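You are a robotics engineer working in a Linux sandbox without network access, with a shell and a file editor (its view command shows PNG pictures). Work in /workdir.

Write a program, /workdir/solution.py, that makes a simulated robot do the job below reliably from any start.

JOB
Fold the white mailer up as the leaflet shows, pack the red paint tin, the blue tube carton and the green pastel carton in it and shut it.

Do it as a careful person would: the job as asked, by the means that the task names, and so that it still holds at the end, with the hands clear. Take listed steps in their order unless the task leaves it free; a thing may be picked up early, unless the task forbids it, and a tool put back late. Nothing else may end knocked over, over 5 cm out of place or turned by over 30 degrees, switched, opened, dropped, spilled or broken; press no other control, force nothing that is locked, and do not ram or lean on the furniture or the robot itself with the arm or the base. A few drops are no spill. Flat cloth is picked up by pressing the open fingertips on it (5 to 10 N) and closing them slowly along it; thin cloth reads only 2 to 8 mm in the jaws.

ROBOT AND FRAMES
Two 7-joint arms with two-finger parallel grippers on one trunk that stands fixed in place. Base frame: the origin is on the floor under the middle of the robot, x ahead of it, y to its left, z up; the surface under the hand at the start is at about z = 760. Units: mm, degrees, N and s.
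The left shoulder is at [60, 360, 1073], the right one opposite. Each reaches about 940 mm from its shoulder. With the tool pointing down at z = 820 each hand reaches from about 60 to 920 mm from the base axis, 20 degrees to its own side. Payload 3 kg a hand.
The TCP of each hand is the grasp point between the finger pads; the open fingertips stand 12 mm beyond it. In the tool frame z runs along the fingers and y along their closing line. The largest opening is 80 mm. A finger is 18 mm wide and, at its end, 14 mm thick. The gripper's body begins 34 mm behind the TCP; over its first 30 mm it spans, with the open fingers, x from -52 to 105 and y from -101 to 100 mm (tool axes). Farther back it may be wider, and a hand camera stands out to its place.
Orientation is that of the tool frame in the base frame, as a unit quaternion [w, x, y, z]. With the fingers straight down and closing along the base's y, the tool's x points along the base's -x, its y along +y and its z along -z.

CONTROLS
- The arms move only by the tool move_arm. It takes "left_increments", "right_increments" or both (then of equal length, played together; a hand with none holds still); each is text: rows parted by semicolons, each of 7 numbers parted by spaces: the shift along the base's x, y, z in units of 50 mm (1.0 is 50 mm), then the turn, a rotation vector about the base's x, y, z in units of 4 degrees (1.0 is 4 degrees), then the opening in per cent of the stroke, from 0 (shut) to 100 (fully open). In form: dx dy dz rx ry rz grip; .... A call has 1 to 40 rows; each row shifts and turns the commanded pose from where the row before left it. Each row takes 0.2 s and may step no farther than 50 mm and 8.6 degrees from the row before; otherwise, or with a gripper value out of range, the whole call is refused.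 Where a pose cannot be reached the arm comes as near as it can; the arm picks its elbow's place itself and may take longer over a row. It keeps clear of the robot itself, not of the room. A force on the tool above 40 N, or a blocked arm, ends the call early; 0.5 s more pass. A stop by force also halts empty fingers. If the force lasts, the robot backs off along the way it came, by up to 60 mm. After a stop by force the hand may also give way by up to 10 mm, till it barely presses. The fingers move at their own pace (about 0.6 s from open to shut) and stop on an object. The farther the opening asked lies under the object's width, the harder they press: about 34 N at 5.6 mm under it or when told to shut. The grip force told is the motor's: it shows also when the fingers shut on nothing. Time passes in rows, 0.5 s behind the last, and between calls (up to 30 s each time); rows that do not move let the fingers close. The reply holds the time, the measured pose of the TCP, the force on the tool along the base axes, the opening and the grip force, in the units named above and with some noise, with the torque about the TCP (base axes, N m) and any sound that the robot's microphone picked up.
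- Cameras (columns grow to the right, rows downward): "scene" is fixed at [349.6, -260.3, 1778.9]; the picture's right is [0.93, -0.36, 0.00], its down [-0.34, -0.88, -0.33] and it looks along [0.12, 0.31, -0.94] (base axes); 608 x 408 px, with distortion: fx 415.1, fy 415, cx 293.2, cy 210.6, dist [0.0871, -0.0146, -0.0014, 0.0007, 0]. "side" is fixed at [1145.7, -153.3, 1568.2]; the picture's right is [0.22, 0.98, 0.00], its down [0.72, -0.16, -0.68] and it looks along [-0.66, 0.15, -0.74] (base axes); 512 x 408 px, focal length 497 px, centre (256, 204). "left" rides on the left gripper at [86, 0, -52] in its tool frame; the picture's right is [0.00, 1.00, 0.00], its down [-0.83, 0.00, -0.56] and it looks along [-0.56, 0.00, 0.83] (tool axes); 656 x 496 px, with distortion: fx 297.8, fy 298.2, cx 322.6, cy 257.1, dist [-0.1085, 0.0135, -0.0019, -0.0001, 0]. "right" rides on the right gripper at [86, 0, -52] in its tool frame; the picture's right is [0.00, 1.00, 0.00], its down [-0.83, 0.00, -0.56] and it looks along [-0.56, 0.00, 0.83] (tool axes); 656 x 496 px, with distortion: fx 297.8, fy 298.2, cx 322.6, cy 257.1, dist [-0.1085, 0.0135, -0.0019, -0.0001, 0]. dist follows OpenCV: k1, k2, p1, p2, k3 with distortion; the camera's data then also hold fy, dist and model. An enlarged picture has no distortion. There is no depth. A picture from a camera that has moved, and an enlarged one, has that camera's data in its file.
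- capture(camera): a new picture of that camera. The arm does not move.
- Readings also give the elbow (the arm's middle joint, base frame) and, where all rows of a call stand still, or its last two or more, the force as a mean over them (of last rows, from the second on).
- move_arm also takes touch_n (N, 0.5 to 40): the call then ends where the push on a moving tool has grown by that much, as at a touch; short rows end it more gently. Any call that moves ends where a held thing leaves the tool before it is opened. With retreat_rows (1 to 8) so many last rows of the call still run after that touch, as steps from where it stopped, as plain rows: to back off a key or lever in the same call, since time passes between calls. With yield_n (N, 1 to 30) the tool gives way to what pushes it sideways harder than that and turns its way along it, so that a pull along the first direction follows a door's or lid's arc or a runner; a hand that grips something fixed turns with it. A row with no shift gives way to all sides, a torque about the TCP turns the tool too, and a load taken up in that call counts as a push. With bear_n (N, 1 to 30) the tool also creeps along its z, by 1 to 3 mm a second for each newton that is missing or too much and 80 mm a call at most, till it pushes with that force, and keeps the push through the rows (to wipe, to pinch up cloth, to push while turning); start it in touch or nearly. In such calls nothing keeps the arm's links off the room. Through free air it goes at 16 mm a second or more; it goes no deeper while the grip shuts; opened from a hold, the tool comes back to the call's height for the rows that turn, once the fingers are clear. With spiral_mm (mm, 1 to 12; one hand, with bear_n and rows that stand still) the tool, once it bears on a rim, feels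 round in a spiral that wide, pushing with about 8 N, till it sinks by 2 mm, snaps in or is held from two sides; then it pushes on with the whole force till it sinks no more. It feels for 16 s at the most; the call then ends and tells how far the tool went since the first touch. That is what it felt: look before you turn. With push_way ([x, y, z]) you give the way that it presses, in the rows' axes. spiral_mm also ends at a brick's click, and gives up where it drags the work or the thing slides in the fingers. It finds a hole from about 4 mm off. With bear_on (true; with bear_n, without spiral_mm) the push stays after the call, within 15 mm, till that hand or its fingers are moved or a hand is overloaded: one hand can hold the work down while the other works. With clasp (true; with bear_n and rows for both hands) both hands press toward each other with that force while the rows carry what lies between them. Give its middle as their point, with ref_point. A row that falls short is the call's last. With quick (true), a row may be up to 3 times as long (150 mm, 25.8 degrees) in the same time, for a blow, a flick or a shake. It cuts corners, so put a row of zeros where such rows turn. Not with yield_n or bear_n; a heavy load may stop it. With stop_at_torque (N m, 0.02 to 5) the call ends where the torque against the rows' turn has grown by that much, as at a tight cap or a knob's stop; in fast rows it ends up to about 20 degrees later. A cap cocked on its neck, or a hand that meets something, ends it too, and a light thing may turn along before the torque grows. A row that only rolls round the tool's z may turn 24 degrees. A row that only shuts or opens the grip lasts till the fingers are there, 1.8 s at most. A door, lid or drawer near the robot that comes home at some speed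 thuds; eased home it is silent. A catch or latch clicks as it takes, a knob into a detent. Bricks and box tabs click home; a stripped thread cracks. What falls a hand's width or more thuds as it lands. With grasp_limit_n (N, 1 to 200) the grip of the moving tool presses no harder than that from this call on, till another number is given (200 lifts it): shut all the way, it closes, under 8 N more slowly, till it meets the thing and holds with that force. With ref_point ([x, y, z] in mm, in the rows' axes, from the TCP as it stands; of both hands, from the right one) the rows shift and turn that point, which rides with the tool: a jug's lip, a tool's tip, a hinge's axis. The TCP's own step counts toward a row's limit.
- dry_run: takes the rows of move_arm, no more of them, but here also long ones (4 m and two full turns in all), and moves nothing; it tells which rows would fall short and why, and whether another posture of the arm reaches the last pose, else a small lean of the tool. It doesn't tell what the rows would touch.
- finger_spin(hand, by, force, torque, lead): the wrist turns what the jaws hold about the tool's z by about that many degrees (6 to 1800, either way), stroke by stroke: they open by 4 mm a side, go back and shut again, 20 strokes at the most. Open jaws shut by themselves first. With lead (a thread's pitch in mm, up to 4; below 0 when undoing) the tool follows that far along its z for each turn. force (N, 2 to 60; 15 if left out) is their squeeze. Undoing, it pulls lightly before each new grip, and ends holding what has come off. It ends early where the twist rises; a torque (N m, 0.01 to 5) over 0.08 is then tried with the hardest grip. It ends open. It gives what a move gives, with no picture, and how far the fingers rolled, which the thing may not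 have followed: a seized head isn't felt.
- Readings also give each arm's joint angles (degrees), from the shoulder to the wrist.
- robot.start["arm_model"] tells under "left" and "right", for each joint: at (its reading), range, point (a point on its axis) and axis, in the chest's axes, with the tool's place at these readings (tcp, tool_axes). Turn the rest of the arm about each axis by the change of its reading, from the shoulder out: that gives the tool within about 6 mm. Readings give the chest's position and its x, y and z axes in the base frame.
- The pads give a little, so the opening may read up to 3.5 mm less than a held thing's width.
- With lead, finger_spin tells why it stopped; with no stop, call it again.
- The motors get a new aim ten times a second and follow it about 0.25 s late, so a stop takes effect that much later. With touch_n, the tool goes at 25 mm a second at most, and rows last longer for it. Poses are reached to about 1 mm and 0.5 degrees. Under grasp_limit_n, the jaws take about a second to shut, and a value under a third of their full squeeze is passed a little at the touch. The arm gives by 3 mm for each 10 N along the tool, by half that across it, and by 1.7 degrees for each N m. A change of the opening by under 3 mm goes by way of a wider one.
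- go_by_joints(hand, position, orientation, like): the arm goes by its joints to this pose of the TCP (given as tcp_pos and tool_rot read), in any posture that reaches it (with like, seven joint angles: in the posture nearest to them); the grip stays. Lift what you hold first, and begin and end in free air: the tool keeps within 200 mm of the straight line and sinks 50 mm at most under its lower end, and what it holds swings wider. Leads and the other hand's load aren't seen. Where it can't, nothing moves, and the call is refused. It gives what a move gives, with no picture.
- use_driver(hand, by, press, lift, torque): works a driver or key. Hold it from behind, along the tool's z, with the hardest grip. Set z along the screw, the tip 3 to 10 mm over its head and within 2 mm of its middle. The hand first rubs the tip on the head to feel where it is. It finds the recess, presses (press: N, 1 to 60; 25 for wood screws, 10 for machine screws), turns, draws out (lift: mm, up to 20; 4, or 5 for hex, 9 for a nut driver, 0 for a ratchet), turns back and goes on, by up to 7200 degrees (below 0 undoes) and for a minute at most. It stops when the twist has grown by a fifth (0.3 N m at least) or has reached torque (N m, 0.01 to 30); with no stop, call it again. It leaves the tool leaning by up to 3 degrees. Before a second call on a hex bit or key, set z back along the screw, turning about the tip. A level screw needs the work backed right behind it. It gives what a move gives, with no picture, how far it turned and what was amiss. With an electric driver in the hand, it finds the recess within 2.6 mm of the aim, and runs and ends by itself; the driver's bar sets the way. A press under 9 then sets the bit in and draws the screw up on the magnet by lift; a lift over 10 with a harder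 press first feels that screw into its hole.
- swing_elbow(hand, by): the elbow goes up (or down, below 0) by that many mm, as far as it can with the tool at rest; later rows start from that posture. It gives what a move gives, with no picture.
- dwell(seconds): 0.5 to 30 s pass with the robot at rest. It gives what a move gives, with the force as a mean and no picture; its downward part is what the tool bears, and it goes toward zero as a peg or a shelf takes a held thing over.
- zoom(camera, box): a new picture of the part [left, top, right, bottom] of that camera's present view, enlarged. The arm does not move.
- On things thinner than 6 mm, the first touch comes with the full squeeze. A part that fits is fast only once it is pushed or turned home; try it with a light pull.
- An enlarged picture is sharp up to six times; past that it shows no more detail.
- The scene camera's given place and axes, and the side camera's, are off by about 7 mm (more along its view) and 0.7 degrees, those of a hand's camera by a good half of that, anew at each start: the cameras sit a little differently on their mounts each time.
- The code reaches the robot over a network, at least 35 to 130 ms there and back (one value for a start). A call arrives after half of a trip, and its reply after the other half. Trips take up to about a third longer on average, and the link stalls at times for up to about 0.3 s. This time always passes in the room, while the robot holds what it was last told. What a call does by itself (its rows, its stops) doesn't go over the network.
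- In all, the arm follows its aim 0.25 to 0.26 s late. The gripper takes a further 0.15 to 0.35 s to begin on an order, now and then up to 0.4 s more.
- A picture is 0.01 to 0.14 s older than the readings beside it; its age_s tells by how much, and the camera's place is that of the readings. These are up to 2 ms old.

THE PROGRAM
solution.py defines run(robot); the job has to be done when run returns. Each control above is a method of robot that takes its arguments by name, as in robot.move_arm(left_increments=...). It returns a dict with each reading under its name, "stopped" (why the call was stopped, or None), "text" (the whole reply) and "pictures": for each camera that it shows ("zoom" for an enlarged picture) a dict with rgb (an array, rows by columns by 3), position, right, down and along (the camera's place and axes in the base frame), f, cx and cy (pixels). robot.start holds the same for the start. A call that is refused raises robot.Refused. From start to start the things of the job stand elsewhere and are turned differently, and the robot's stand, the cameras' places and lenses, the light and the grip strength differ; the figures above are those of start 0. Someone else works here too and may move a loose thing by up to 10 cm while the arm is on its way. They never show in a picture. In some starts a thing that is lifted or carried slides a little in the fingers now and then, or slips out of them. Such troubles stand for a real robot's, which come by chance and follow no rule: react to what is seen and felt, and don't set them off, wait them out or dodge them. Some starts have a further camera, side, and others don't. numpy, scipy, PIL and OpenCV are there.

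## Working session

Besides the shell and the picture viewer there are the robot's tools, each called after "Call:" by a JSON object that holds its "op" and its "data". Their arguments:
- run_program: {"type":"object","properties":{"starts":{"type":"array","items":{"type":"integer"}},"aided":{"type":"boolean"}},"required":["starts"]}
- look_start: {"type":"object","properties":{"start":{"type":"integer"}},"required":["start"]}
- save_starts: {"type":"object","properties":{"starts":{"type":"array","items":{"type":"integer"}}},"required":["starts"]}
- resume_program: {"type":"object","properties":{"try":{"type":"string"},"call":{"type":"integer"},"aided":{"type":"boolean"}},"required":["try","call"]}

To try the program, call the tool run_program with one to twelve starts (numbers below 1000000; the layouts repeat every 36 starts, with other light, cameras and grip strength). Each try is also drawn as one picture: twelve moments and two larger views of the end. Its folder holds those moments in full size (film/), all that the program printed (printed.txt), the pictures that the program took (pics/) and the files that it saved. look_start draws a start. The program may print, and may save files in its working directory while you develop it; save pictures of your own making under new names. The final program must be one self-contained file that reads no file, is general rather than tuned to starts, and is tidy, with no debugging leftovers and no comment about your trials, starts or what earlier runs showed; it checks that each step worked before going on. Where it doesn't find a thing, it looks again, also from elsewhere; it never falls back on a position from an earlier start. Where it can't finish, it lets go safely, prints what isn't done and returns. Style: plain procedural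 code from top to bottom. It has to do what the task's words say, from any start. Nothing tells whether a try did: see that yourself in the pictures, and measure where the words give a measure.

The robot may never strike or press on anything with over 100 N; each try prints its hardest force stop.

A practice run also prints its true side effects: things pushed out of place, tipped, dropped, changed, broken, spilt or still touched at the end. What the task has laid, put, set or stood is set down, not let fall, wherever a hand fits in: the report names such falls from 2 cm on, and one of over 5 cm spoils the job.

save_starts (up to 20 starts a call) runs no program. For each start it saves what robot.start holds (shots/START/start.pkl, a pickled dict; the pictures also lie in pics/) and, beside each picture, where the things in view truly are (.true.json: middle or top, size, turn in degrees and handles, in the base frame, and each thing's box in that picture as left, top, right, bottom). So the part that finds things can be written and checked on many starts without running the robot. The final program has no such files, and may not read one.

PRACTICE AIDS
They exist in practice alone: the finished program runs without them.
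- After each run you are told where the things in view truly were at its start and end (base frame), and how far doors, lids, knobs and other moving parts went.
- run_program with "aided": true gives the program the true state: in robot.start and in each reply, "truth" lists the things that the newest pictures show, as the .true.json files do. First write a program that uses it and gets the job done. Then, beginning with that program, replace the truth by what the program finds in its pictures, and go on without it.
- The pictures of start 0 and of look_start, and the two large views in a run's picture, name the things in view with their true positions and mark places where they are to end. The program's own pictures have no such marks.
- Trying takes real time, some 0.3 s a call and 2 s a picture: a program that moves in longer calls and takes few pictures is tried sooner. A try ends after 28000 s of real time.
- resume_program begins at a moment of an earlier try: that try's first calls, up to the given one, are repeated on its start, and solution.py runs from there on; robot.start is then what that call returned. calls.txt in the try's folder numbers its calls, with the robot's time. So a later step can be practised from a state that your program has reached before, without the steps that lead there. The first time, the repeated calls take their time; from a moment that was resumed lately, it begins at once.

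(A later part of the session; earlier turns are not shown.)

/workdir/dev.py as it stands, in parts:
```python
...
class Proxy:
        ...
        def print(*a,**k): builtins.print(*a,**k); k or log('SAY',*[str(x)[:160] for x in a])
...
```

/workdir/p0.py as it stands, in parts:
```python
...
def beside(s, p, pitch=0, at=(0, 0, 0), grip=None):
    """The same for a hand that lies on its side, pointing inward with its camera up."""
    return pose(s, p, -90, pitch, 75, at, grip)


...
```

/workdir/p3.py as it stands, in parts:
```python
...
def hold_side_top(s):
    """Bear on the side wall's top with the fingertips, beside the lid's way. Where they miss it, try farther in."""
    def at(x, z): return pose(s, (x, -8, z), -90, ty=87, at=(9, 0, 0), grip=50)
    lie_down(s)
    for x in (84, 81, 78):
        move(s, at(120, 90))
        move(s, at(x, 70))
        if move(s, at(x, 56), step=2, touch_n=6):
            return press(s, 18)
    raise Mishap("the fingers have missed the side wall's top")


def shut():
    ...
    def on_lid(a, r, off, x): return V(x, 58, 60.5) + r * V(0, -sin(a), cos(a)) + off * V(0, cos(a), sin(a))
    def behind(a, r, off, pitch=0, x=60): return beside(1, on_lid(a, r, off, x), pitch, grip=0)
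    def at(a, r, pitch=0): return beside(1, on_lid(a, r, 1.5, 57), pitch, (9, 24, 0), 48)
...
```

```bash
cd /workdir; mkdir -p bak/046; cp p0.py p1.py p2.py p3.py bak/046/
python3 - <<'E'
s=open('p3.py').read()
s=s.replace("for x in (84, 81, 78):","for x in (85.5, 82.5, 79.5):")
s=s.replace("return beside(1, on_lid(a, r, off, x), pitch, grip=0)","return beside(1, on_lid(a, r, off, x), pitch, grip=2)")
open('p3.py','w').write(s)
E
diff bak/046/p3.py p3.py; cat p1.py
```

```text
320c320
<     for x in (84, 81, 78):
---
>     for x in (85.5, 82.5, 79.5):
331c331
<     def behind(a, r, off, pitch=0, x=60): return beside(1, on_lid(a, r, off, x), pitch, grip=0)
---
>     def behind(a, r, off, pitch=0, x=60): return beside(1, on_lid(a, r, off, x), pitch, grip=2)
# ---------------------------------------------------------------- pictures

def blur(image, sigma): return cv2.GaussianBlur(image, (0, 0), sigma)
def ramp(a, low, high): return np.clip((a - low) / (high - low), 0, 1).astype(np.float32)


def through(matrix, points):
    q = np.c_[points, np.ones(len(points))] @ matrix.T
    return q[:, :2] / q[:, 2:]


def as_view(s, picture, gap):
    """A hand's picture without distortion, in logarithmic colour, with its fingers (that far apart) masked."""
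    K = V((picture['f'], 0, picture['cx']), (0, picture.get('fy', picture['f']), picture['cy']), (0, 0, 1))
    wide = K + V((0, 0, 50), (0, 0, 30), (0, 0, 0))
    rows, columns = picture['rgb'].shape[:2]
    u, v = cv2.initUndistortRectifyMap(K, V(*picture.get('dist', [0] * 5)), None, wide, (columns + 100, rows + 60), cv2.CV_32FC1)
    seen = ((u > 1) & (v > 1) & (u < columns - 2) & (v < rows - 2)).astype(np.uint8)
    lens = V((0, 1, 0), (-.828, 0, -.561), (-.561, 0, .828))
    for side in (1, -1):
        finger = V(*[(x, side * (gap / 2 + y), z) for z, half, back in ((15, 15, 20), (-12, 18, 34), (-32, 24, 64))
                     for x in (-half, half) for y in (-6, back)])
        pixels = through(wide @ np.c_[lens, lens @ V(-86, 0, 52)], finger)
        cv2.fillConvexPoly(seen, cv2.convexHull(pixels.astype(np.int32)), 0)
    colours = np.log(cv2.remap(picture['rgb'].astype(np.float32), u, v, cv2.INTER_LINEAR) + 6)
    return SimpleNamespace(s=s, K=wide, at=V(*picture['position']), seen=seen, colours=colours,
                           axes=V(picture['right'], picture['down'], picture['along']))


def take_view(s):
    return as_view(s, G.robot.capture(camera=HAND[s])['pictures'][HAND[s]], width(s))


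def view_from(x, y, apart, spin, height=340):
    """A view by each hand, the two standing that far to either side of (x, y)."""
    both({s: [(V(x, y - s * apart, TABLE + height), rz(s * spin) @ DOWN, 80), STAY, STAY] for s in HAND})
    return [take_view(s) for s in HAND]


def camera(view, mount=None):
    """The matrix that takes a point of the room into the picture."""
    mount = G.mount[view.s] if mount is None else mount
    R = Rot.from_rotvec(np.radians(mount[:3])).as_matrix() @ view.axes
    return view.K @ np.c_[R, -R @ (view.at + mount[3:] @ view.axes)]


def on_table(P):
    return np.c_[P[:, :2], P[:, 2] * TABLE + P[:, 3]]


def grid(corner, step):
    return V((step, 0, corner[0]), (0, step, corner[1]), (0, 0, 1))


def plan(view, image, corner, size, step):
    """The image laid out on the table (columns along x, rows along y), and where it is valid."""
    H = on_table(camera(view)) @ grid(corner, step)
    def warp(a): return cv2.warpPerspective(a, H, size, flags=cv2.INTER_LINEAR | cv2.WARP_INVERSE_MAP)
    x, y = np.meshgrid(np.arange(size[0]) * step + corner[0], np.arange(size[1]) * step + corner[1])
    near = np.hypot(x - view.at[0], y - view.at[1]) < 1.6 * (view.at[2] - TABLE)
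    return warp(image), (warp(view.seen.astype(np.float32)) > .99) & near


def matches(views, levels):
    """For each two views, the pixels at which they show the same spots of the table's pattern."""
    corner, size, step = (250, -650), (400, 870), 1.5
    patterns, masks, pairs = [], [], []
    for view in views:
        grey, valid = plan(view, view.colours[..., 1], corner, size, step)
        patterns.append(np.clip(128 + 150 * (blur(grey, .8) - blur(grey, 6)), 0, 255).astype(np.uint8))
        masks.append(cv2.erode(valid.astype(np.uint8), np.ones((25, 25)), borderValue=0))
    for i, j in combinations(range(len(views)), 2):
        a = cv2.goodFeaturesToTrack(patterns[i], 150, .08, 12, mask=masks[i] & masks[j], blockSize=9)
        if a is not None:
            b = cv2.calcOpticalFlowPyrLK(patterns[i], patterns[j], a, None, winSize=(21, 21), maxLevel=levels)[0]
            back = cv2.calcOpticalFlowPyrLK(patterns[j], patterns[i], b, None, winSize=(21, 21), maxLevel=levels)[0]
            good = (np.linalg.norm(back - a, axis=2) < .3) & (np.linalg.norm(b - a, axis=2) < 15)
            pairs.append([(views[k], through(on_table(camera(views[k])) @ grid(corner, step), spots[good]))
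                          for k, spots in ((i, a), (j, b))])
    return pairs


def calibrate(views):
    """Find how the cameras sit on the hands: all views have to agree on the table's pattern."""
    usual = np.tile((2, 2, 2, 20, 20, 20), 2)
    def misfit(m):
        mounts = {1: m[:6], -1: m[6:]}
        spots = [[through(np.linalg.inv(on_table(camera(view, mounts[view.s]))), pixels) for view, pixels in pair]
                 for pair in pairs]
        return np.concatenate([(a - b).ravel() for a, b in spots] + [m / usual])
    m = np.zeros(12)
    for levels in (2, 1):
        G.mount = {1: m[:6], -1: m[6:]}
        pairs = matches(views, levels)
        for scale in (2, .4):
            m = least_squares(misfit, m, loss='cauchy', f_scale=scale, x_scale=usual).x
    G.mount = {1: m[:6], -1: m[6:]}
    return (np.abs(misfit(m)) < .6).sum() > 400


def table_edge(views):
    """The x of the table's front edge: the long line where the dark floor gives way to the bright cloth."""
    steps = []
    for view in views:
        grey, valid = plan(view, view.colours[..., 1], (240, -550), (160, 550), 2)
        steps.append(np.where(valid[:, 4:] & valid[:, :-4], np.clip(grey[:, 4:] - grey[:, :-4], -.5, .5), np.nan))
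    steps = np.vstack(steps)
    return 244 + 2 * int(np.argmax(blur(np.nansum(steps, 0) / (np.isfinite(steps).sum(0) + 200), 1)))


# ---------------------------------------------------------------- models and their fit to the pictures

# The blank's panels: the panel it hangs on, its crease (axis and place) and its outline on the side of +x.
PANELS = {
    'floor': (None, 'y', 0, [(88, -54), (88, 54)]),
    'front': ('floor', 'y', -54, [(85, -112.5), (85, -54)]),
    'back': ('floor', 'y', 54, [(85, 54), (85, 113)]),
    'lid': ('back', 'y', 113, [(77.5, 113), (77.5, 217.5)]),
    'flap': ('lid', 'y', 217.5, [(72.8, 217.5), (72.8, 249), (70, 259), (62, 267.5), (51, 270.5)]),
    'front ear': ('front', 'x', 85, [(85, -57.3), (134.3, -57.3), (134.3, -94.5), (109.5, -109), (85, -110.5)]),
    'back ear': ('back', 'x', 85, [(85, 57.3), (134.3, 57.3), (134.3, 94.5), (109.5, 109), (85, 110.5)]),
    'wing': ('lid', 'x', 77, [(77, 210.5), (127, 193), (127, 160), (115, 141), (102, 126), (85, 116.5), (77, 115.5)]),
    'outer': ('floor', 'x', 88.2, [(88.2, -55.3), (147.3, -55.3), (147.3, 55.3), (88.2, 55.3)]),
    'top': ('outer', 'x', 147.3, [(147.3, -51), (154.2, -51), (154.2, 51), (147.3, 51)]),
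    'inner': ('top', 'x', 154.2, [(154.2, -48), (210.3, -48), (212, -38), (212, 38), (210.3, 48), (154.2, 48)])}
FOLDS = [key for name, (parent, axis, _, _) in PANELS.items() if parent
         for key in ([(name, 1), (name, -1)] if axis == 'x' else [name])]


def mailer_faces(state):
    """Both faces of each panel, in the mailer's frame, with the folds at the angles that the state gives."""
    faces, frames = [], {}
    for name, (parent, axis, at, outline) in PANELS.items():
        for s in (1, -1) if axis == 'x' else (0,):
            angle = state.get((name, s) if s else name, 0)
            c, n = cos(angle), sin(angle) * np.sign(at)
            fold = V((c, 0, -n * s), (0, 1, 0), (n * s, 0, c)) if s else V((1, 0, 0), (0, c, -n), (0, n, c))
            crease = V(s * at, 0, 1.5) if s else V(0, at, 1.5)
            R, t = frames.get((parent, s)) or frames.get((parent, 0)) or (np.eye(3), V(0, 0, 1))
            R, t = frames[name, s] = R @ fold, t + R @ (crease - fold @ crease)
            corners = cv2.convexHull(np.float32([(k * x, y) for x, y in outline for k in ((s,) if s else (1, -1))]))[:, 0]
            faces += [corners @ R[:, :2].T + 3 * R[:, 2] + t, corners[::-1] @ R[:, :2].T + t]
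    return faces


def item_faces(state):
    corners = V(*product((-.5, .5), (-.5, .5), (0, 1))) * ITEMS[state['name']] + (0, 0, state['level'])
    return [corners[list(face)] for face in ((1, 5, 7, 3), (0, 4, 5, 1), (4, 6, 7, 5), (6, 2, 3, 7), (2, 0, 1, 3))]


def faces_in_room(state):
    R = rz(state['yaw'])
    return [face @ R.T + place(state) for face in (item_faces if state['name'] in ITEMS else mailer_faces)(state)]


def silhouette(P, faces, shape):
    mask, handedness = np.zeros(shape, np.float32), np.linalg.det(P[:, :3])
    for face in faces:
        q = face @ P[:, :3].T + P[:, 3]
        if q[:, 2].min() > .05 * np.abs(q[:, 2]).max():
            pixels = np.clip(16 * q[:, :2] / q[:, 2:], -1e5, 1e5).astype(np.int32)
            if cv2.contourArea(pixels, oriented=True) * handedness < 0:
                cv2.fillConvexPoly(mask, pixels, 1, shift=4)
    return mask


def likeness(view, name):
    """How much each pixel looks like the named thing. The card is less yellow than the table and all on it."""
    r, g, b = cv2.split(blur(view.colours, .7))
    if name in ITEMS:
        excess = {'red': r - g - np.abs(g - b), 'blue': b - np.maximum(r, g) + .03, 'green': g - np.maximum(r, b) + .02}
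        return ramp(excess[name.split()[0]], .1, .3)
    yellow = (r + g) / 2 - b
    flat, valid = plan(view, np.dstack([yellow, r - g, g]), (G.edge - 20, -500), (140, 330), 3)
    blank = valid & (blur(np.abs(flat - blur(flat, 2)).max(2), 2) < .02) & (flat[..., 2] > np.percentile(flat[valid, 2], 40))
    if blank.sum() > 100:
        G.white[view.s] = np.median(flat[blank], 0)[:2]
    return ramp(np.abs(yellow - G.white[view.s][0]), .09, .03) * ramp(np.abs(r - g - G.white[view.s][1]), .2, .1)


def learnt_likeness(view, state):
    """The same for the mailer, from the colours that this view has within and around its expected outline."""
    r, g, b = cv2.split(blur(view.colours, .7))
    bins = tuple((ramp(a, low, high) * 31).astype(int) for a, low, high in (((r + g) / 2 - b, -.2, .6), (r - g, -.4, .5), (g, 2, 5.6)))
    mask, shares = silhouette(camera(view), faces_in_room(state), g.shape), []
    for region in (cv2.erode(mask, np.ones((9, 9))), cv2.dilate(mask, np.ones((61, 61))) - cv2.dilate(mask, np.ones((9, 9)))):
        counts = np.zeros((32, 32, 32))
        np.add.at(counts, bins, region * view.seen)
        shares.append(gaussian_filter(counts, .8)[bins] / (counts.sum() + 1))
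    return (shares[0] / (shares[0] + shares[1] + 2e-5)).astype(np.float32)


def contrast(image, seen, sigma):
    seen = seen.astype(np.float32)
    return (image - blur(image * seen, sigma) / (blur(seen, sigma) + 1e-3)) * seen


def search(views, maps, state, yaws, reach, step=4):
    """The thing's best place within reach (along x and y) of where the state has it, and its best turn."""
    middle, m = place(state)[:2], (V(*reach) / step).astype(int)
    n = int((1.2 * max(np.linalg.norm(face - place(state), axis=1).max() for face in faces_in_room(state)) + 20) / step)
    flats = [contrast(*plan(view, image, middle - (m + n) * step, tuple(2 * (m + n) + 1), step), 20 / step)
             for view, image in zip(views, maps)]
    cameras = [np.linalg.inv(on_table(camera(view)) @ grid(middle - n * step, step)) @ camera(view) for view in views]
    found = []
    for yaw in yaws:
        faces = faces_in_room({**state, 'yaw': yaw})
        score = sum(cv2.matchTemplate(flat, silhouette(P, faces, (2 * n + 1, 2 * n + 1)), cv2.TM_CCORR)
                    for flat, P in zip(flats, cameras))
        cell = np.unravel_index(score.argmax(), score.shape)[::-1]
        found.append((score.max(), *middle + (cell - m) * step, yaw))
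    return {**state, **dict(zip(('x', 'y', 'yaw'), max(found)[1:]))}


def scorer(views, maps, sigma):
    """A function that tells how well the outline for a state lies on the outline in the pictures."""
    pictures = [(camera(view), contrast(image, view.seen, sigma)) for view, image in zip(views, maps)]
    def score(state):
        faces = faces_in_room(state)
        return sum(float(silhouette(P, faces, image.shape).ravel() @ image.ravel()) for P, image in pictures)
    return score


def refine(views, maps, state, steps):
    """Vary the state's values, in steps from the given sizes down, for as long as the fit gets better."""
    for sigma, scales in ((8, (1, .5)), (2.5, (.25, .12))):
        score = scorer(views, maps, sigma)
        best = score(state)
        for scale in scales:
            for _ in range(8):
                before = best
                for key, sign in product(steps, (1, -1)):
                    trial = {**state, key: state[key] + sign * scale * steps[key]}
                    value = score(trial)
                    if value > best:
                        best, state = value, trial
                if best == before:
                    break
    return state


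def agreement(views, maps, state, weight=1):
    """How much the pictures look like the thing just inside its outline (up to 1), less how much they do just outside."""
    inside, outside = [], []
    for view, image in zip(views, maps):
        mask = silhouette(camera(view), faces_in_room(state), image.shape)
        n = max(1, round(400 / np.linalg.norm(view.at - place(state))))
        for values, spread in ((inside, cv2.erode), (outside, cv2.dilate)):
            values += list(image[(spread(mask, None, iterations=n) != spread(mask, None, iterations=4 * n)) & (view.seen > 0)])
    return np.mean(inside) - weight * np.mean(outside) if min(len(inside), len(outside)) > 100 else 0


def fit_mailer(views, state, reach, turn, unsure=()):
    """The mailer as the views show it near that state, with the folds that are unsure measured anew; or None."""
    maps = [learnt_likeness(view, state) if reach[0] < 100 else likeness(view, 'mailer') for view in views]
    state = search(views, maps, state, state['yaw'] + np.arange(-turn, turn + 1, 4), reach)
    for _ in range(2):
        maps = [learnt_likeness(view, state) for view in views]
        state = refine(views, maps, state, dict(x=4, y=4, yaw=1.5))
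        score = scorer(views, maps, 8)
        for key in unsure:
            angles = range(-72 if key == 'lid' else 0, 115, 6)
            state[key] = max(angles, key=lambda a: score({**state, key: a}) - .1 * abs(a - state[key]))
        walls = () if max(state['outer', s] for s in HAND) > 80 else ('front', 'back')
        loose = [key for key in (*walls, 'flap') if state[key]] + ['lid'] * (state['back'] > 0) + list(unsure)
        state = refine(views, maps, state, {'x': 3, 'y': 3, 'yaw': 1.2, **dict.fromkeys(loose, 4)})
    return state if agreement(views, maps, state) > .42 else None


def fit_item(views, state, reach, least=.6):
    """The item as the views show it within reach of that state; or None. Other things may have its colour."""
    maps = rest = [likeness(view, state['name']) for view in views]
    candidates = []
    while len(candidates) < 5 and all(quality < .85 for quality, _ in candidates):
        found = state
        for within in (reach, (45, 45)):
            found = search(views, rest, found, range(-90, 90, 10), within, 3)
        found = refine(views, maps, found, dict(x=4, y=4, yaw=5))
        candidates.append((agreement(views, maps, found, .5), found))
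        rest = [image * (blur(silhouette(camera(view), faces_in_room(found), image.shape), 5) < .01)
                for view, image in zip(views, rest)]
    quality, found = max(candidates, key=lambda candidate: candidate[0])
    return found if quality > least else None


# ---------------------------------------------------------------- looking

def survey():
    """Look the table over: how the cameras sit, where its edge is, and where the blank and the items lie."""
    views = []
    for turned in (0, 25):
        home(1, -1, elbows=UP)
        for x, apart, spin, height in ((440, 340, 0, 340), (500, 150, 0, 340), (520, 260, 90, 340), (480, 300, 165, 340), (520, 250, 45, 200)):
            views += view_from(x + turned, 0, apart, spin - turned * (spin > 0), height)
        if calibrate(views):
            G.edge = table_edge(views)
            high = [view for view in views if view.at[2] > TABLE + 330]
            flat = dict(dict.fromkeys(FOLDS, 0), name='mailer', x=G.edge + 200, y=0, yaw=0)
            G.box = fit_mailer(high, flat, (220, 350), 180)
            G.items = {name: fit_item(high, anywhere(name), (200, 680)) for name in ITEMS}
            if G.box and all(G.items.values()):
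                return home(1, -1)
    raise Unfinished('the mailer and the three things are not all to be seen')


def anywhere(name):
    return dict(name=name, x=G.edge + 190, y=0, yaw=0, level=0)


def look(*unsure):
    """Find the mailer anew, and measure the folds that are unsure."""
    x, y, _ = place(G.box) + mailer_axes() @ V(0, 0 if G.box['back'] else 55, 0)
    views = []
    for stands in (((-20, 150, 90), (-110, 150, 55), (70, 150, 125)), ((-100, 120, 0), (0, 260, 90))):
        for ahead, apart, spin in stands:
            views += view_from(np.clip(x + ahead, 350, 640), max(y, 30), apart, spin)
        for reach, turn in ((40, 8), (150, 60)):
            box = fit_mailer(views, G.box, (reach, reach), turn, unsure)
            if box:
                G.box = box
                return home(1, -1)
    raise Unfinished('the mailer is not to be seen as it should be')


def look_for(name):
    """Find an item anywhere on the table."""
    views, elbows = [], G.elbows
    home(1, -1, elbows=UP)
    for x, apart, spin, least in ((G.edge + 120, 340, 0, .8), (G.edge + 120, 150, 0, .8), (520, 260, 90, .8), (500, 340, -50, .6)):
        views += view_from(x, 0, apart, spin)
        item = fit_item(views, anywhere(name), (200, 680), least)
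        if item:
            G.items[name] = item
            return home(1, -1, elbows=elbows)
    raise Unfinished('the %s is not to be seen' % name)
```

```bash
cd /workdir; cat p0.py p1.py p2.py p3.py > solution.py; python3 -m pyflakes solution.py 2>&1 | head; python3 -c "import ast;ast.parse(open('solution.py').read())"; grep -n "truth\|open(\|pickle\|log(" solution.py | grep -v "np.log"; mkdir -p bak/047; cp p0.py p1.py p2.py p3.py solution.py bak/047/; python3 -c "
print([(n,n%36) for n in (1011,1085,1159,1236,1310,1384,1459,1534,1608,1687,1761,1835)])"
```

```text
python3.13: No module named pyflakes
[(1011, 3), (1085, 5), (1159, 7), (1236, 12), (1310, 14), (1384, 16), (1459, 19), (1534, 22), (1608, 24), (1687, 31), (1761, 33), (1835, 35)]
```

Call:
{"op": "run_program", "data": {"starts": [1011,1085,1159,1236,1310,1384,1459,1534,1608,1687,1761,1835]}}

```text
start 1011: the program ran to its end; ended at 1023 s after 541 calls; force stops 0; side effects: none; picture: runs/047_start1011/film.png
truly, at the start (base frame, mm): white mailer middle [639.0, 137.0, 763.0], turned 167.0 degrees; red paint tin middle [583.0, 538.0, 769.0], turned 55.0 degrees; white mailer inside top [638.0, 133.0, 764.0], turned 167.0 degrees; blue tube carton middle [557.0, -332.0, 768.0], turned 46.0 degrees; green pastel carton middle [642.0, -192.0, 768.0], turned 151.0 degrees; white mailer right front ear middle [552.0, 242.0, 762.0], turned to -0.0 degrees (shut 90.0, open 0.0); white mailer right wall top middle [492.0, 172.0, 762.0], turned to 0.1 degrees (shut 90.0, open 0.0); white mailer right inner wall middle [461.0, 179.0, 762.0], turned to 0.1 degrees (shut 90.0, open 0.0); white mailer right outer wall middle [524.0, 164.0, 762.0], turned to 0.2 degrees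 (shut 90.0, open 0.0); white mailer front wall middle [658.0, 218.0, 763.0], turned to 0.0 degrees (shut 90.0, open 0.0); white mailer right back ear middle [515.0, 82.0, 762.0], turned to 0.0 degrees (shut 90.0, open 0.0); white mailer tuck flap middle [583.0, -100.0, 762.0], turned to -0.0 degrees (shut 90.0, open 0.0); white mailer back wall middle [620.0, 55.0, 763.0], turned to -0.0 degrees (shut 90.0, open 0.0); white mailer left lid wing middle [697.0, -47.0, 763.0], turned to 0.0 degrees (shut 90.0, open 0.0); white mailer lid middle [601.0, -24.0, 763.0], turned to -0.0 degrees (shut 90.0, open 0.0); white mailer right lid wing middle [505.0, -2.0, 762.0], turned to 0.1 degrees (shut 90.0, open 0.0)
truly, at the end (base frame, mm): white mailer middle [592.0, 79.0, 761.0], turned -91.0 degrees; red paint tin middle [601.0, 80.0, 772.0], turned 89.0 degrees; white mailer inside top [596.0, 79.0, 763.0], turned -91.0 degrees; blue tube carton middle [605.0, 78.0, 789.0], turned 89.0 degrees; green pastel carton middle [601.0, 80.0, 806.0], turned -91.0 degrees; white mailer right wall top middle [591.0, -6.0, 821.0], turned to 88.0 degrees (shut 90.0, open 0.0); white mailer left wall top middle [594.0, 164.0, 821.0], turned to 88.7 degrees (shut 90.0, open 0.0); white mailer right front ear middle [560.0, -6.0, 790.0], turned to 89.5 degrees (shut 90.0, open 0.0); white mailer right outer wall middle [591.0, -10.0, 791.0], turned to 89.5 degrees (shut 90.0, open 0.0); white mailer left front ear middle [563.0, 165.0, 790.0], turned to 89.5 degrees (shut 90.0, open 0.0); white mailer left outer wall middle [594.0, 168.0, 791.0], turned to 89.5 degrees (shut 90.0, open 0.0); white mailer right inner wall middle [591.0, -2.0, 792.0], turned to 91.3 degrees (shut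 90.0, open 0.0); white mailer right lid wing middle [592.0, 4.0, 797.0], turned to 96.5 degrees (shut 90.0, open 0.0); white mailer left inner wall middle [594.0, 160.0, 792.0], turned to 90.6 degrees (shut 90.0, open 0.0); white mailer left lid wing middle [594.0, 154.0, 797.0], turned to 96.6 degrees (shut 90.0, open 0.0); white mailer right back ear middle [620.0, -7.0, 789.0], turned to 89.5 degrees (shut 90.0, open 0.0)
truly, parts that move: white mailer right front ear turns from 90 (shut) to 0 (open) degrees: -0 at the start, -9.2 to 158.4 on the way, 89.5 at the end; white mailer right wall top turns from 90 (shut) to 0 (open) degrees: 0.1 at the start, 0.1 to 98.3 on the way, 88 at the end; white mailer right inner wall turns from 90 (shut) to 0 (open) degrees: 0.1 at the start, 0 to 109.3 on the way, 91.3 at the end; white mailer right outer wall turns from 90 (shut) to 0 (open) degrees: 0.2 at the start, -0.7 to 90.5 on the way, 89.5 at the end; white mailer front wall turns from 90 (shut) to 0 (open) degrees: 0 at the start, -0.5 to 139.3 on the way, 89.1 at the end; white mailer right back ear turns from 90 (shut) to 0 (open) degrees: 0 at the start, -27.9 to 162.4 on the way, 89.5 at the end; white mailer tuck flap turns from 90 (shut) to 0 (open) degrees: -0 at the start, -0.4 to 118.1 on the way, 88.4 at the end; white mailer back wall turns from 90 (shut) to 0 (open) degrees: -0 at the start, -0.2 to 148.2 on the way, 91.3 at the end
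The mailer is folded, packed and shut.

start 1085: the program ran to its end; ended at 922 s after 479 calls; force stops 0; side effects: none; picture: runs/047_start1085/film.png
truly, at the start (base frame, mm): white mailer middle [634.0, -23.0, 763.0], turned -56.0 degrees; red paint tin middle [554.0, 426.0, 769.0], turned 42.0 degrees; white mailer inside top [637.0, -21.0, 764.0], turned -56.0 degrees; blue tube carton middle [559.0, -257.0, 768.0], turned 50.0 degrees; green pastel carton middle [559.0, -392.0, 768.0], turned 17.0 degrees; white mailer left inner wall middle [531.0, 128.0, 762.0], turned to 0.0 degrees (shut 90.0, open 0.0); white mailer left wall top middle [549.0, 102.0, 762.0], turned to 0.0 degrees (shut 90.0, open 0.0); white mailer left back ear middle [641.0, 113.0, 763.0], turned to 0.0 degrees (shut 90.0, open 0.0); white mailer left outer wall middle [568.0, 75.0, 762.0], turned to 0.0 degrees (shut 90.0, open 0.0); white mailer left lid wing middle [716.0, 152.0, 763.0], turned to 0.0 degrees (shut 90.0, open 0.0); white mailer left front ear middle [505.0, 21.0, 762.0], turned to 0.1 degrees (shut 90.0, open 0.0); white mailer right front ear middle [627.0, -159.0, 763.0], turned to -0.0 degrees (shut 90.0, open 0.0); white mailer back wall middle [703.0, 24.0, 763.0], turned to 0.0 degrees (shut 90.0, open 0.0); white mailer front wall middle [565.0, -70.0, 762.0], turned to 0.0 degrees (shut 90.0, open 0.0); white mailer lid middle [771.0, 70.0, 764.0], turned to -0.0 degrees (shut 90.0, open 0.0); white mailer right wall top middle [719.0, -148.0, 763.0], turned to -0.0 degrees (shut 90.0, open 0.0)
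truly, at the end (base frame, mm): white mailer middle [599.0, 74.0, 761.0], turned -94.0 degrees; red paint tin middle [610.0, 75.0, 772.0], turned -94.0 degrees; white mailer inside top [603.0, 74.0, 763.0], turned -94.0 degrees; blue tube carton middle [612.0, 69.0, 789.0], turned 86.0 degrees; green pastel carton middle [608.0, 68.0, 806.0], turned 86.0 degrees; white mailer right wall top middle [593.0, -11.0, 821.0], turned to 88.1 degrees (shut 90.0, open 0.0); white mailer left wall top middle [605.0, 159.0, 821.0], turned to 88.7 degrees (shut 90.0, open 0.0); white mailer right front ear middle [562.0, -8.0, 790.0], turned to 89.5 degrees (shut 90.0, open 0.0); white mailer right outer wall middle [593.0, -14.0, 791.0], turned to 89.5 degrees (shut 90.0, open 0.0); white mailer right inner wall middle [593.0, -7.0, 792.0], turned to 91.2 degrees (shut 90.0, open 0.0); white mailer left front ear middle [574.0, 161.0, 790.0], turned to 89.5 degrees (shut 90.0, open 0.0); white mailer right lid wing middle [594.0, 0.0, 797.0], turned to 96.5 degrees (shut 90.0, open 0.0); white mailer left outer wall middle [605.0, 163.0, 791.0], turned to 89.5 degrees (shut 90.0, open 0.0); white mailer right back ear middle [622.0, -13.0, 789.0], turned to 89.5 degrees (shut 90.0, open 0.0); white mailer left inner wall middle [605.0, 156.0, 792.0], turned to 90.6 degrees (shut 90.0, open 0.0); white mailer left lid wing middle [605.0, 149.0, 797.0], turned to 96.2 degrees (shut 90.0, open 0.0)
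truly, parts that move: white mailer left inner wall turns from 90 (shut) to 0 (open) degrees: 0 at the start, 0 to 109.7 on the way, 90.6 at the end; white mailer left wall top turns from 90 (shut) to 0 (open) degrees: 0 at the start, -0.6 to 99 on the way, 88.7 at the end; white mailer left back ear turns from 90 (shut) to 0 (open) degrees: 0 at the start, -38.3 to 163.6 on the way, 89.5 at the end; white mailer left outer wall turns from 90 (shut) to 0 (open) degrees: 0 at the start, -1.1 to 90.5 on the way, 89.5 at the end; white mailer left lid wing turns from 90 (shut) to 0 (open) degrees: 0 at the start, -0.2 to 163.8 on the way, 96.2 at the end; white mailer left front ear turns from 90 (shut) to 0 (open) degrees: 0.1 at the start, -6.5 to 158.1 on the way, 89.5 at the end; white mailer right front ear turns from 90 (shut) to 0 (open) degrees: -0 at the start, -6.5 to 155.3 on the way, 89.5 at the end; white mailer back wall turns from 90 (shut) to 0 (open) degrees: 0 at the start, 0 to 150.4 on the way, 91.3 at the end
The mailer is folded, packed and shut.

start 1159: the program ran to its end; ended at 1005 s after 501 calls; force stops 1, the hardest at 40 N; side effects: none; picture: runs/047_start1159/film.png
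truly, at the start (base frame, mm): white mailer middle [607.0, -37.0, 762.0], turned -64.0 degrees; red paint tin middle [697.0, 279.0, 769.0], turned -41.0 degrees; white mailer inside top [611.0, -35.0, 764.0], turned -64.0 degrees; blue tube carton middle [518.0, -388.0, 768.0], turned -180.0 degrees; green pastel carton middle [519.0, -197.0, 768.0], turned 124.0 degrees; white mailer left inner wall middle [527.0, 128.0, 762.0], turned to 0.0 degrees (shut 90.0, open 0.0); white mailer left wall top middle [541.0, 99.0, 762.0], turned to 0.0 degrees (shut 90.0, open 0.0); white mailer left back ear middle [634.0, 97.0, 763.0], turned to 0.0 degrees (shut 90.0, open 0.0); white mailer left outer wall middle [556.0, 69.0, 762.0], turned to 0.0 degrees (shut 90.0, open 0.0); white mailer right front ear middle [581.0, -171.0, 762.0], turned to -0.0 degrees (shut 90.0, open 0.0); white mailer left lid wing middle [714.0, 124.0, 763.0], turned to 0.0 degrees (shut 90.0, open 0.0); white mailer left front ear middle [486.0, 25.0, 762.0], turned to 0.0 degrees (shut 90.0, open 0.0); white mailer front wall middle [532.0, -73.0, 762.0], turned to 0.0 degrees (shut 90.0, open 0.0); white mailer back wall middle [682.0, -1.0, 763.0], turned to 0.0 degrees (shut 90.0, open 0.0); white mailer right wall top middle [673.0, -173.0, 763.0], turned to -0.0 degrees (shut 90.0, open 0.0); white mailer right inner wall middle [687.0, -202.0, 763.0], turned to -0.0 degrees (shut 90.0, open 0.0)
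truly, at the end (base frame, mm): white mailer middle [595.0, 75.0, 761.0], turned -94.0 degrees; red paint tin middle [605.0, 75.0, 772.0], turned -94.0 degrees; white mailer inside top [599.0, 75.0, 763.0], turned -94.0 degrees; blue tube carton middle [605.0, 75.0, 789.0], turned -94.0 degrees; green pastel carton middle [605.0, 71.0, 806.0], turned -96.0 degrees; white mailer right wall top middle [588.0, -10.0, 821.0], turned to 87.6 degrees (shut 90.0, open 0.0); white mailer left wall top middle [601.0, 160.0, 821.0], turned to 88.8 degrees (shut 90.0, open 0.0); white mailer right outer wall middle [588.0, -13.0, 791.0], turned to 89.5 degrees (shut 90.0, open 0.0); white mailer right front ear middle [558.0, -7.0, 790.0], turned to 89.5 degrees (shut 90.0, open 0.0); white mailer right inner wall middle [589.0, -6.0, 792.0], turned to 91.7 degrees (shut 90.0, open 0.0); white mailer left front ear middle [570.0, 163.0, 790.0], turned to 89.5 degrees (shut 90.0, open 0.0); white mailer right lid wing middle [590.0, 1.0, 797.0], turned to 95.6 degrees (shut 90.0, open 0.0); white mailer left outer wall middle [601.0, 164.0, 791.0], turned to 89.5 degrees (shut 90.0, open 0.0); white mailer right back ear middle [618.0, -12.0, 789.0], turned to 89.5 degrees (shut 90.0, open 0.0); white mailer left inner wall middle [601.0, 157.0, 792.0], turned to 90.5 degrees (shut 90.0, open 0.0); white mailer left lid wing middle [601.0, 150.0, 797.0], turned to 96.5 degrees (shut 90.0, open 0.0)
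truly, parts that move: white mailer left inner wall turns from 90 (shut) to 0 (open) degrees: 0 at the start, 0 to 109.3 on the way, 90.5 at the end; white mailer left wall top turns from 90 (shut) to 0 (open) degrees: 0 at the start, -0.6 to 99.2 on the way, 88.8 at the end; white mailer left back ear turns from 90 (shut) to 0 (open) degrees: 0 at the start, -35.6 to 155.9 on the way, 89.5 at the end; white mailer left outer wall turns from 90 (shut) to 0 (open) degrees: 0 at the start, -0.8 to 90.4 on the way, 89.5 at the end; white mailer right front ear turns from 90 (shut) to 0 (open) degrees: -0 at the start, -9.9 to 160.8 on the way, 89.5 at the end; white mailer left lid wing turns from 90 (shut) to 0 (open) degrees: 0 at the start, 0 to 163.1 on the way, 96.5 at the end; white mailer left front ear turns from 90 (shut) to 0 (open) degrees: 0 at the start, -12.5 to 157.4 on the way, 89.5 at the end; white mailer front wall turns from 90 (shut) to 0 (open) degrees: 0 at the start, 0 to 139.6 on the way, 89.1 at the end
Trying to fold the back wall: the finger has missed the card's edge
The mailer is folded, packed and shut.

start 1236: the program ran to its end; ended at 1037 s after 542 calls; force stops 0; side effects: none; picture: runs/047_start1236/film.png
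truly, at the start (base frame, mm): white mailer middle [509.0, 77.0, 762.0], turned 153.0 degrees; red paint tin middle [544.0, 270.0, 769.0], turned 122.0 degrees; white mailer inside top [507.0, 74.0, 764.0], turned 153.0 degrees; blue tube carton middle [437.0, -239.0, 768.0], turned 166.0 degrees; green pastel carton middle [635.0, -289.0, 770.0], turned -163.0 degrees; white mailer right front ear middle [450.0, 200.0, 762.0], turned to -0.0 degrees (shut 90.0, open 0.0); white mailer left lid wing middle [520.0, -115.0, 763.0], turned to -0.0 degrees (shut 90.0, open 0.0); white mailer front wall middle [547.0, 151.0, 763.0], turned to 0.0 degrees (shut 90.0, open 0.0); white mailer right outer wall middle [404.0, 132.0, 762.0], turned to 0.0 degrees (shut 90.0, open 0.0); white mailer right wall top middle [375.0, 147.0, 762.0], turned to -0.0 degrees (shut 90.0, open 0.0); white mailer right inner wall middle [347.0, 162.0, 761.0], turned to -0.0 degrees (shut 90.0, open 0.0); white mailer left back ear middle [568.0, -46.0, 763.0], turned to 0.0 degrees (shut 90.0, open 0.0); watercolour set lid middle [785.0, -425.0, 779.0], turned to -0.0 degrees (shut 0.0, open 184.0); white mailer left inner wall middle [672.0, -7.0, 764.0], turned to -0.0 degrees (shut 90.0, open 0.0); white mailer right back ear middle [375.0, 54.0, 762.0], turned to 0.0 degrees (shut 90.0, open 0.0); pocket watercolour set middle [785.0, -425.0, 768.0], turned -86.0 degrees
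truly, at the end (base frame, mm): white mailer middle [595.0, 82.0, 761.0], turned -89.0 degrees; red paint tin middle [606.0, 83.0, 772.0], turned 91.0 degrees; white mailer inside top [599.0, 82.0, 763.0], turned -89.0 degrees; blue tube carton middle [607.0, 83.0, 789.0], turned -90.0 degrees; green pastel carton middle [607.0, 81.0, 806.0], turned -89.0 degrees; white mailer left wall top middle [595.0, 168.0, 821.0], turned to 88.7 degrees (shut 90.0, open 0.0); white mailer right wall top middle [596.0, -3.0, 821.0], turned to 88.5 degrees (shut 90.0, open 0.0); white mailer left front ear middle [564.0, 167.0, 790.0], turned to 89.5 degrees (shut 90.0, open 0.0); white mailer left outer wall middle [595.0, 171.0, 791.0], turned to 89.5 degrees (shut 90.0, open 0.0); white mailer right front ear middle [566.0, -3.0, 790.0], turned to 89.5 degrees (shut 90.0, open 0.0); white mailer right outer wall middle [596.0, -6.0, 791.0], turned to 89.5 degrees (shut 90.0, open 0.0); white mailer left inner wall middle [595.0, 164.0, 792.0], turned to 90.6 degrees (shut 90.0, open 0.0); white mailer left lid wing middle [595.0, 157.0, 797.0], turned to 96.1 degrees (shut 90.0, open 0.0); white mailer right inner wall middle [596.0, 1.0, 792.0], turned to 90.8 degrees (shut 90.0, open 0.0); white mailer right lid wing middle [597.0, 8.0, 797.0], turned to 96.7 degrees (shut 90.0, open 0.0); white mailer left back ear middle [624.0, 168.0, 789.0], turned to 89.5 degrees (shut 90.0, open 0.0)
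truly, parts that move: white mailer right front ear turns from 90 (shut) to 0 (open) degrees: -0 at the start, -11.4 to 156.8 on the way, 89.5 at the end; white mailer left lid wing turns from 90 (shut) to 0 (open) degrees: -0 at the start, -0.1 to 162.1 on the way, 96.1 at the end; white mailer front wall turns from 90 (shut) to 0 (open) degrees: 0 at the start, -0.2 to 140.3 on the way, 89.1 at the end; white mailer right outer wall turns from 90 (shut) to 0 (open) degrees: 0 at the start, -0.5 to 90.5 on the way, 89.5 at the end; white mailer right wall top turns from 90 (shut) to 0 (open) degrees: -0 at the start, -0 to 98.7 on the way, 88.5 at the end; white mailer right inner wall turns from 90 (shut) to 0 (open) degrees: -0 at the start, -0 to 108.7 on the way, 90.8 at the end; white mailer left back ear turns from 90 (shut) to 0 (open) degrees: 0 at the start, -42 to 160.4 on the way, 89.5 at the end; watercolour set lid turns from 0 (shut) to 184 (open) degrees: -0 at the start, -0 to -0 on the way, -0 at the end
The mailer is folded, packed and shut.

start 1310: the program ran to its end; ended at 1020 s after 549 calls; force stops 3, the hardest at 40 N; side effects: none; picture: runs/047_start1310/film.png
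truly, at the start (base frame, mm): white mailer middle [507.0, -26.0, 762.0], turned -88.0 degrees; red paint tin middle [473.0, 322.0, 769.0], turned 17.0 degrees; white mailer inside top [511.0, -26.0, 764.0], turned -88.0 degrees; blue tube carton middle [634.0, -224.0, 770.0], turned 128.0 degrees; green pastel carton middle [533.0, -346.0, 768.0], turned 22.0 degrees; white mailer right inner wall middle [513.0, -210.0, 762.0], turned to -0.0 degrees (shut 90.0, open 0.0); white mailer right wall top middle [512.0, -177.0, 762.0], turned to -0.0 degrees (shut 90.0, open 0.0); white mailer right front ear middle [429.0, -137.0, 762.0], turned to -0.0 degrees (shut 90.0, open 0.0); white mailer right outer wall middle [511.0, -144.0, 762.0], turned to -0.0 degrees (shut 90.0, open 0.0); white mailer right back ear middle [593.0, -133.0, 763.0], turned to -0.0 degrees (shut 90.0, open 0.0); white mailer left inner wall middle [502.0, 157.0, 762.0], turned to -0.0 degrees (shut 90.0, open 0.0); white mailer front wall middle [424.0, -29.0, 762.0], turned to 0.1 degrees (shut 90.0, open 0.0); white mailer left back ear middle [586.0, 85.0, 763.0], turned to 0.0 degrees (shut 90.0, open 0.0); white mailer left lid wing middle [670.0, 77.0, 764.0], turned to 0.0 degrees (shut 90.0, open 0.0); white mailer left wall top middle [503.0, 124.0, 762.0], turned to -0.0 degrees (shut 90.0, open 0.0); white mailer right lid wing middle [676.0, -120.0, 764.0], turned to 0.0 degrees (shut 90.0, open 0.0)
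truly, at the end (base frame, mm): white mailer middle [609.0, 83.0, 763.0], turned -88.0 degrees; red paint tin middle [621.0, 87.0, 773.0], turned -88.0 degrees; white mailer inside top [613.0, 83.0, 764.0], turned -88.0 degrees; blue tube carton middle [621.0, 82.0, 791.0], turned -88.0 degrees; green pastel carton middle [621.0, 83.0, 808.0], turned 91.0 degrees; white mailer left wall top middle [606.0, 168.0, 822.0], turned to 87.9 degrees (shut 90.0, open 0.0); white mailer right wall top middle [611.0, -3.0, 822.0], turned to 89.5 degrees (shut 90.0, open 0.0); white mailer left front ear middle [576.0, 167.0, 790.0], turned to 89.5 degrees (shut 90.0, open 0.0); white mailer left outer wall middle [606.0, 171.0, 792.0], turned to 89.5 degrees (shut 90.0, open 0.0); white mailer right front ear middle [581.0, -3.0, 790.0], turned to 89.5 degrees (shut 90.0, open 0.0); white mailer left inner wall middle [606.0, 164.0, 793.0], turned to 91.4 degrees (shut 90.0, open 0.0); white mailer right outer wall middle [611.0, -6.0, 792.0], turned to 89.5 degrees (shut 90.0, open 0.0); white mailer left lid wing middle [693.0, 160.0, 870.0], turned to 95.8 degrees (shut 90.0, open 0.0); white mailer right inner wall middle [611.0, 1.0, 793.0], turned to 89.8 degrees (shut 90.0, open 0.0); white mailer left back ear middle [637.0, 168.0, 791.0], turned to 89.5 degrees (shut 90.0, open 0.0); white mailer right lid wing middle [697.0, 11.0, 870.0], turned to 97.9 degrees (shut 90.0, open 0.0)
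truly, parts that move: white mailer right inner wall turns from 90 (shut) to 0 (open) degrees: -0 at the start, -0 to 106.9 on the way, 89.8 at the end; white mailer right wall top turns from 90 (shut) to 0 (open) degrees: -0 at the start, -0.1 to 98.8 on the way, 89.5 at the end; white mailer right front ear turns from 90 (shut) to 0 (open) degrees: -0 at the start, -8.2 to 161.2 on the way, 89.5 at the end; white mailer right outer wall turns from 90 (shut) to 0 (open) degrees: -0 at the start, -0.3 to 90.5 on the way, 89.5 at the end; white mailer right back ear turns from 90 (shut) to 0 (open) degrees: -0 at the start, -31.5 to 166 on the way, 89.5 at the end; white mailer left inner wall turns from 90 (shut) to 0 (open) degrees: -0 at the start, -0 to 109.6 on the way, 91.4 at the end; white mailer front wall turns from 90 (shut) to 0 (open) degrees: 0.1 at the start, 0.1 to 138.8 on the way, 90.7 at the end; white mailer left back ear turns from 90 (shut) to 0 (open) degrees: 0 at the start, -31.5 to 165.9 on the way, 89.5 at the end
Trying to shut the lid: stopped in row 7 (right hand): the force on the tool passed its limit at 40 N (the readings are from after the stop); the commanded pose is now the measured one
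Trying to shut the lid: stopped in row 7 (right hand): the force on the tool passed its limit at 40 N (the readings are from after the stop); the commanded pose is now the measured one
Trying to shut the lid: stopped in row 7 (right hand): the force on the tool passed its limit at 40 N (the readings are from after the stop); the commanded pose is now the measured one
Stopped: could not shut the lid. Not done: shut it.

start 1384: the program ran to its end; ended at 958 s after 483 calls; force stops 0; side effects: none; picture: runs/047_start1384/film.png
truly, at the start (base frame, mm): white mailer middle [546.0, 57.0, 763.0], turned -31.0 degrees; red paint tin middle [416.0, 517.0, 769.0], turned -173.0 degrees; white mailer inside top [548.0, 61.0, 764.0], turned -31.0 degrees; blue tube carton middle [552.0, -134.0, 768.0], turned -24.0 degrees; green pastel carton middle [426.0, -140.0, 768.0], turned 103.0 degrees; white mailer right front ear middle [596.0, -69.0, 763.0], turned to 0.0 degrees (shut 90.0, open 0.0); watercolour set lid middle [734.0, -275.0, 779.0], turned to -0.0 degrees (shut 0.0, open 184.0); white mailer left lid wing middle [548.0, 250.0, 763.0], turned to -0.0 degrees (shut 90.0, open 0.0); pocket watercolour set middle [735.0, -275.0, 768.0], turned -86.0 degrees; white mailer tuck flap middle [673.0, 265.0, 764.0], turned to -0.0 degrees (shut 90.0, open 0.0); white mailer lid middle [632.0, 199.0, 764.0], turned to -0.0 degrees (shut 90.0, open 0.0); white mailer right inner wall middle [702.0, -38.0, 764.0], turned to -0.0 degrees (shut 90.0, open 0.0); white mailer right wall top middle [674.0, -21.0, 764.0], turned to -0.0 degrees (shut 90.0, open 0.0); white mailer right outer wall middle [646.0, -4.0, 764.0], turned to -0.0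 degrees (shut 90.0, open 0.0); white mailer front wall middle [502.0, -14.0, 763.0], turned to -0.0 degrees (shut 90.0, open 0.0); white mailer left back ear middle [496.0, 184.0, 763.0], turned to 0.0 degrees (shut 90.0, open 0.0)
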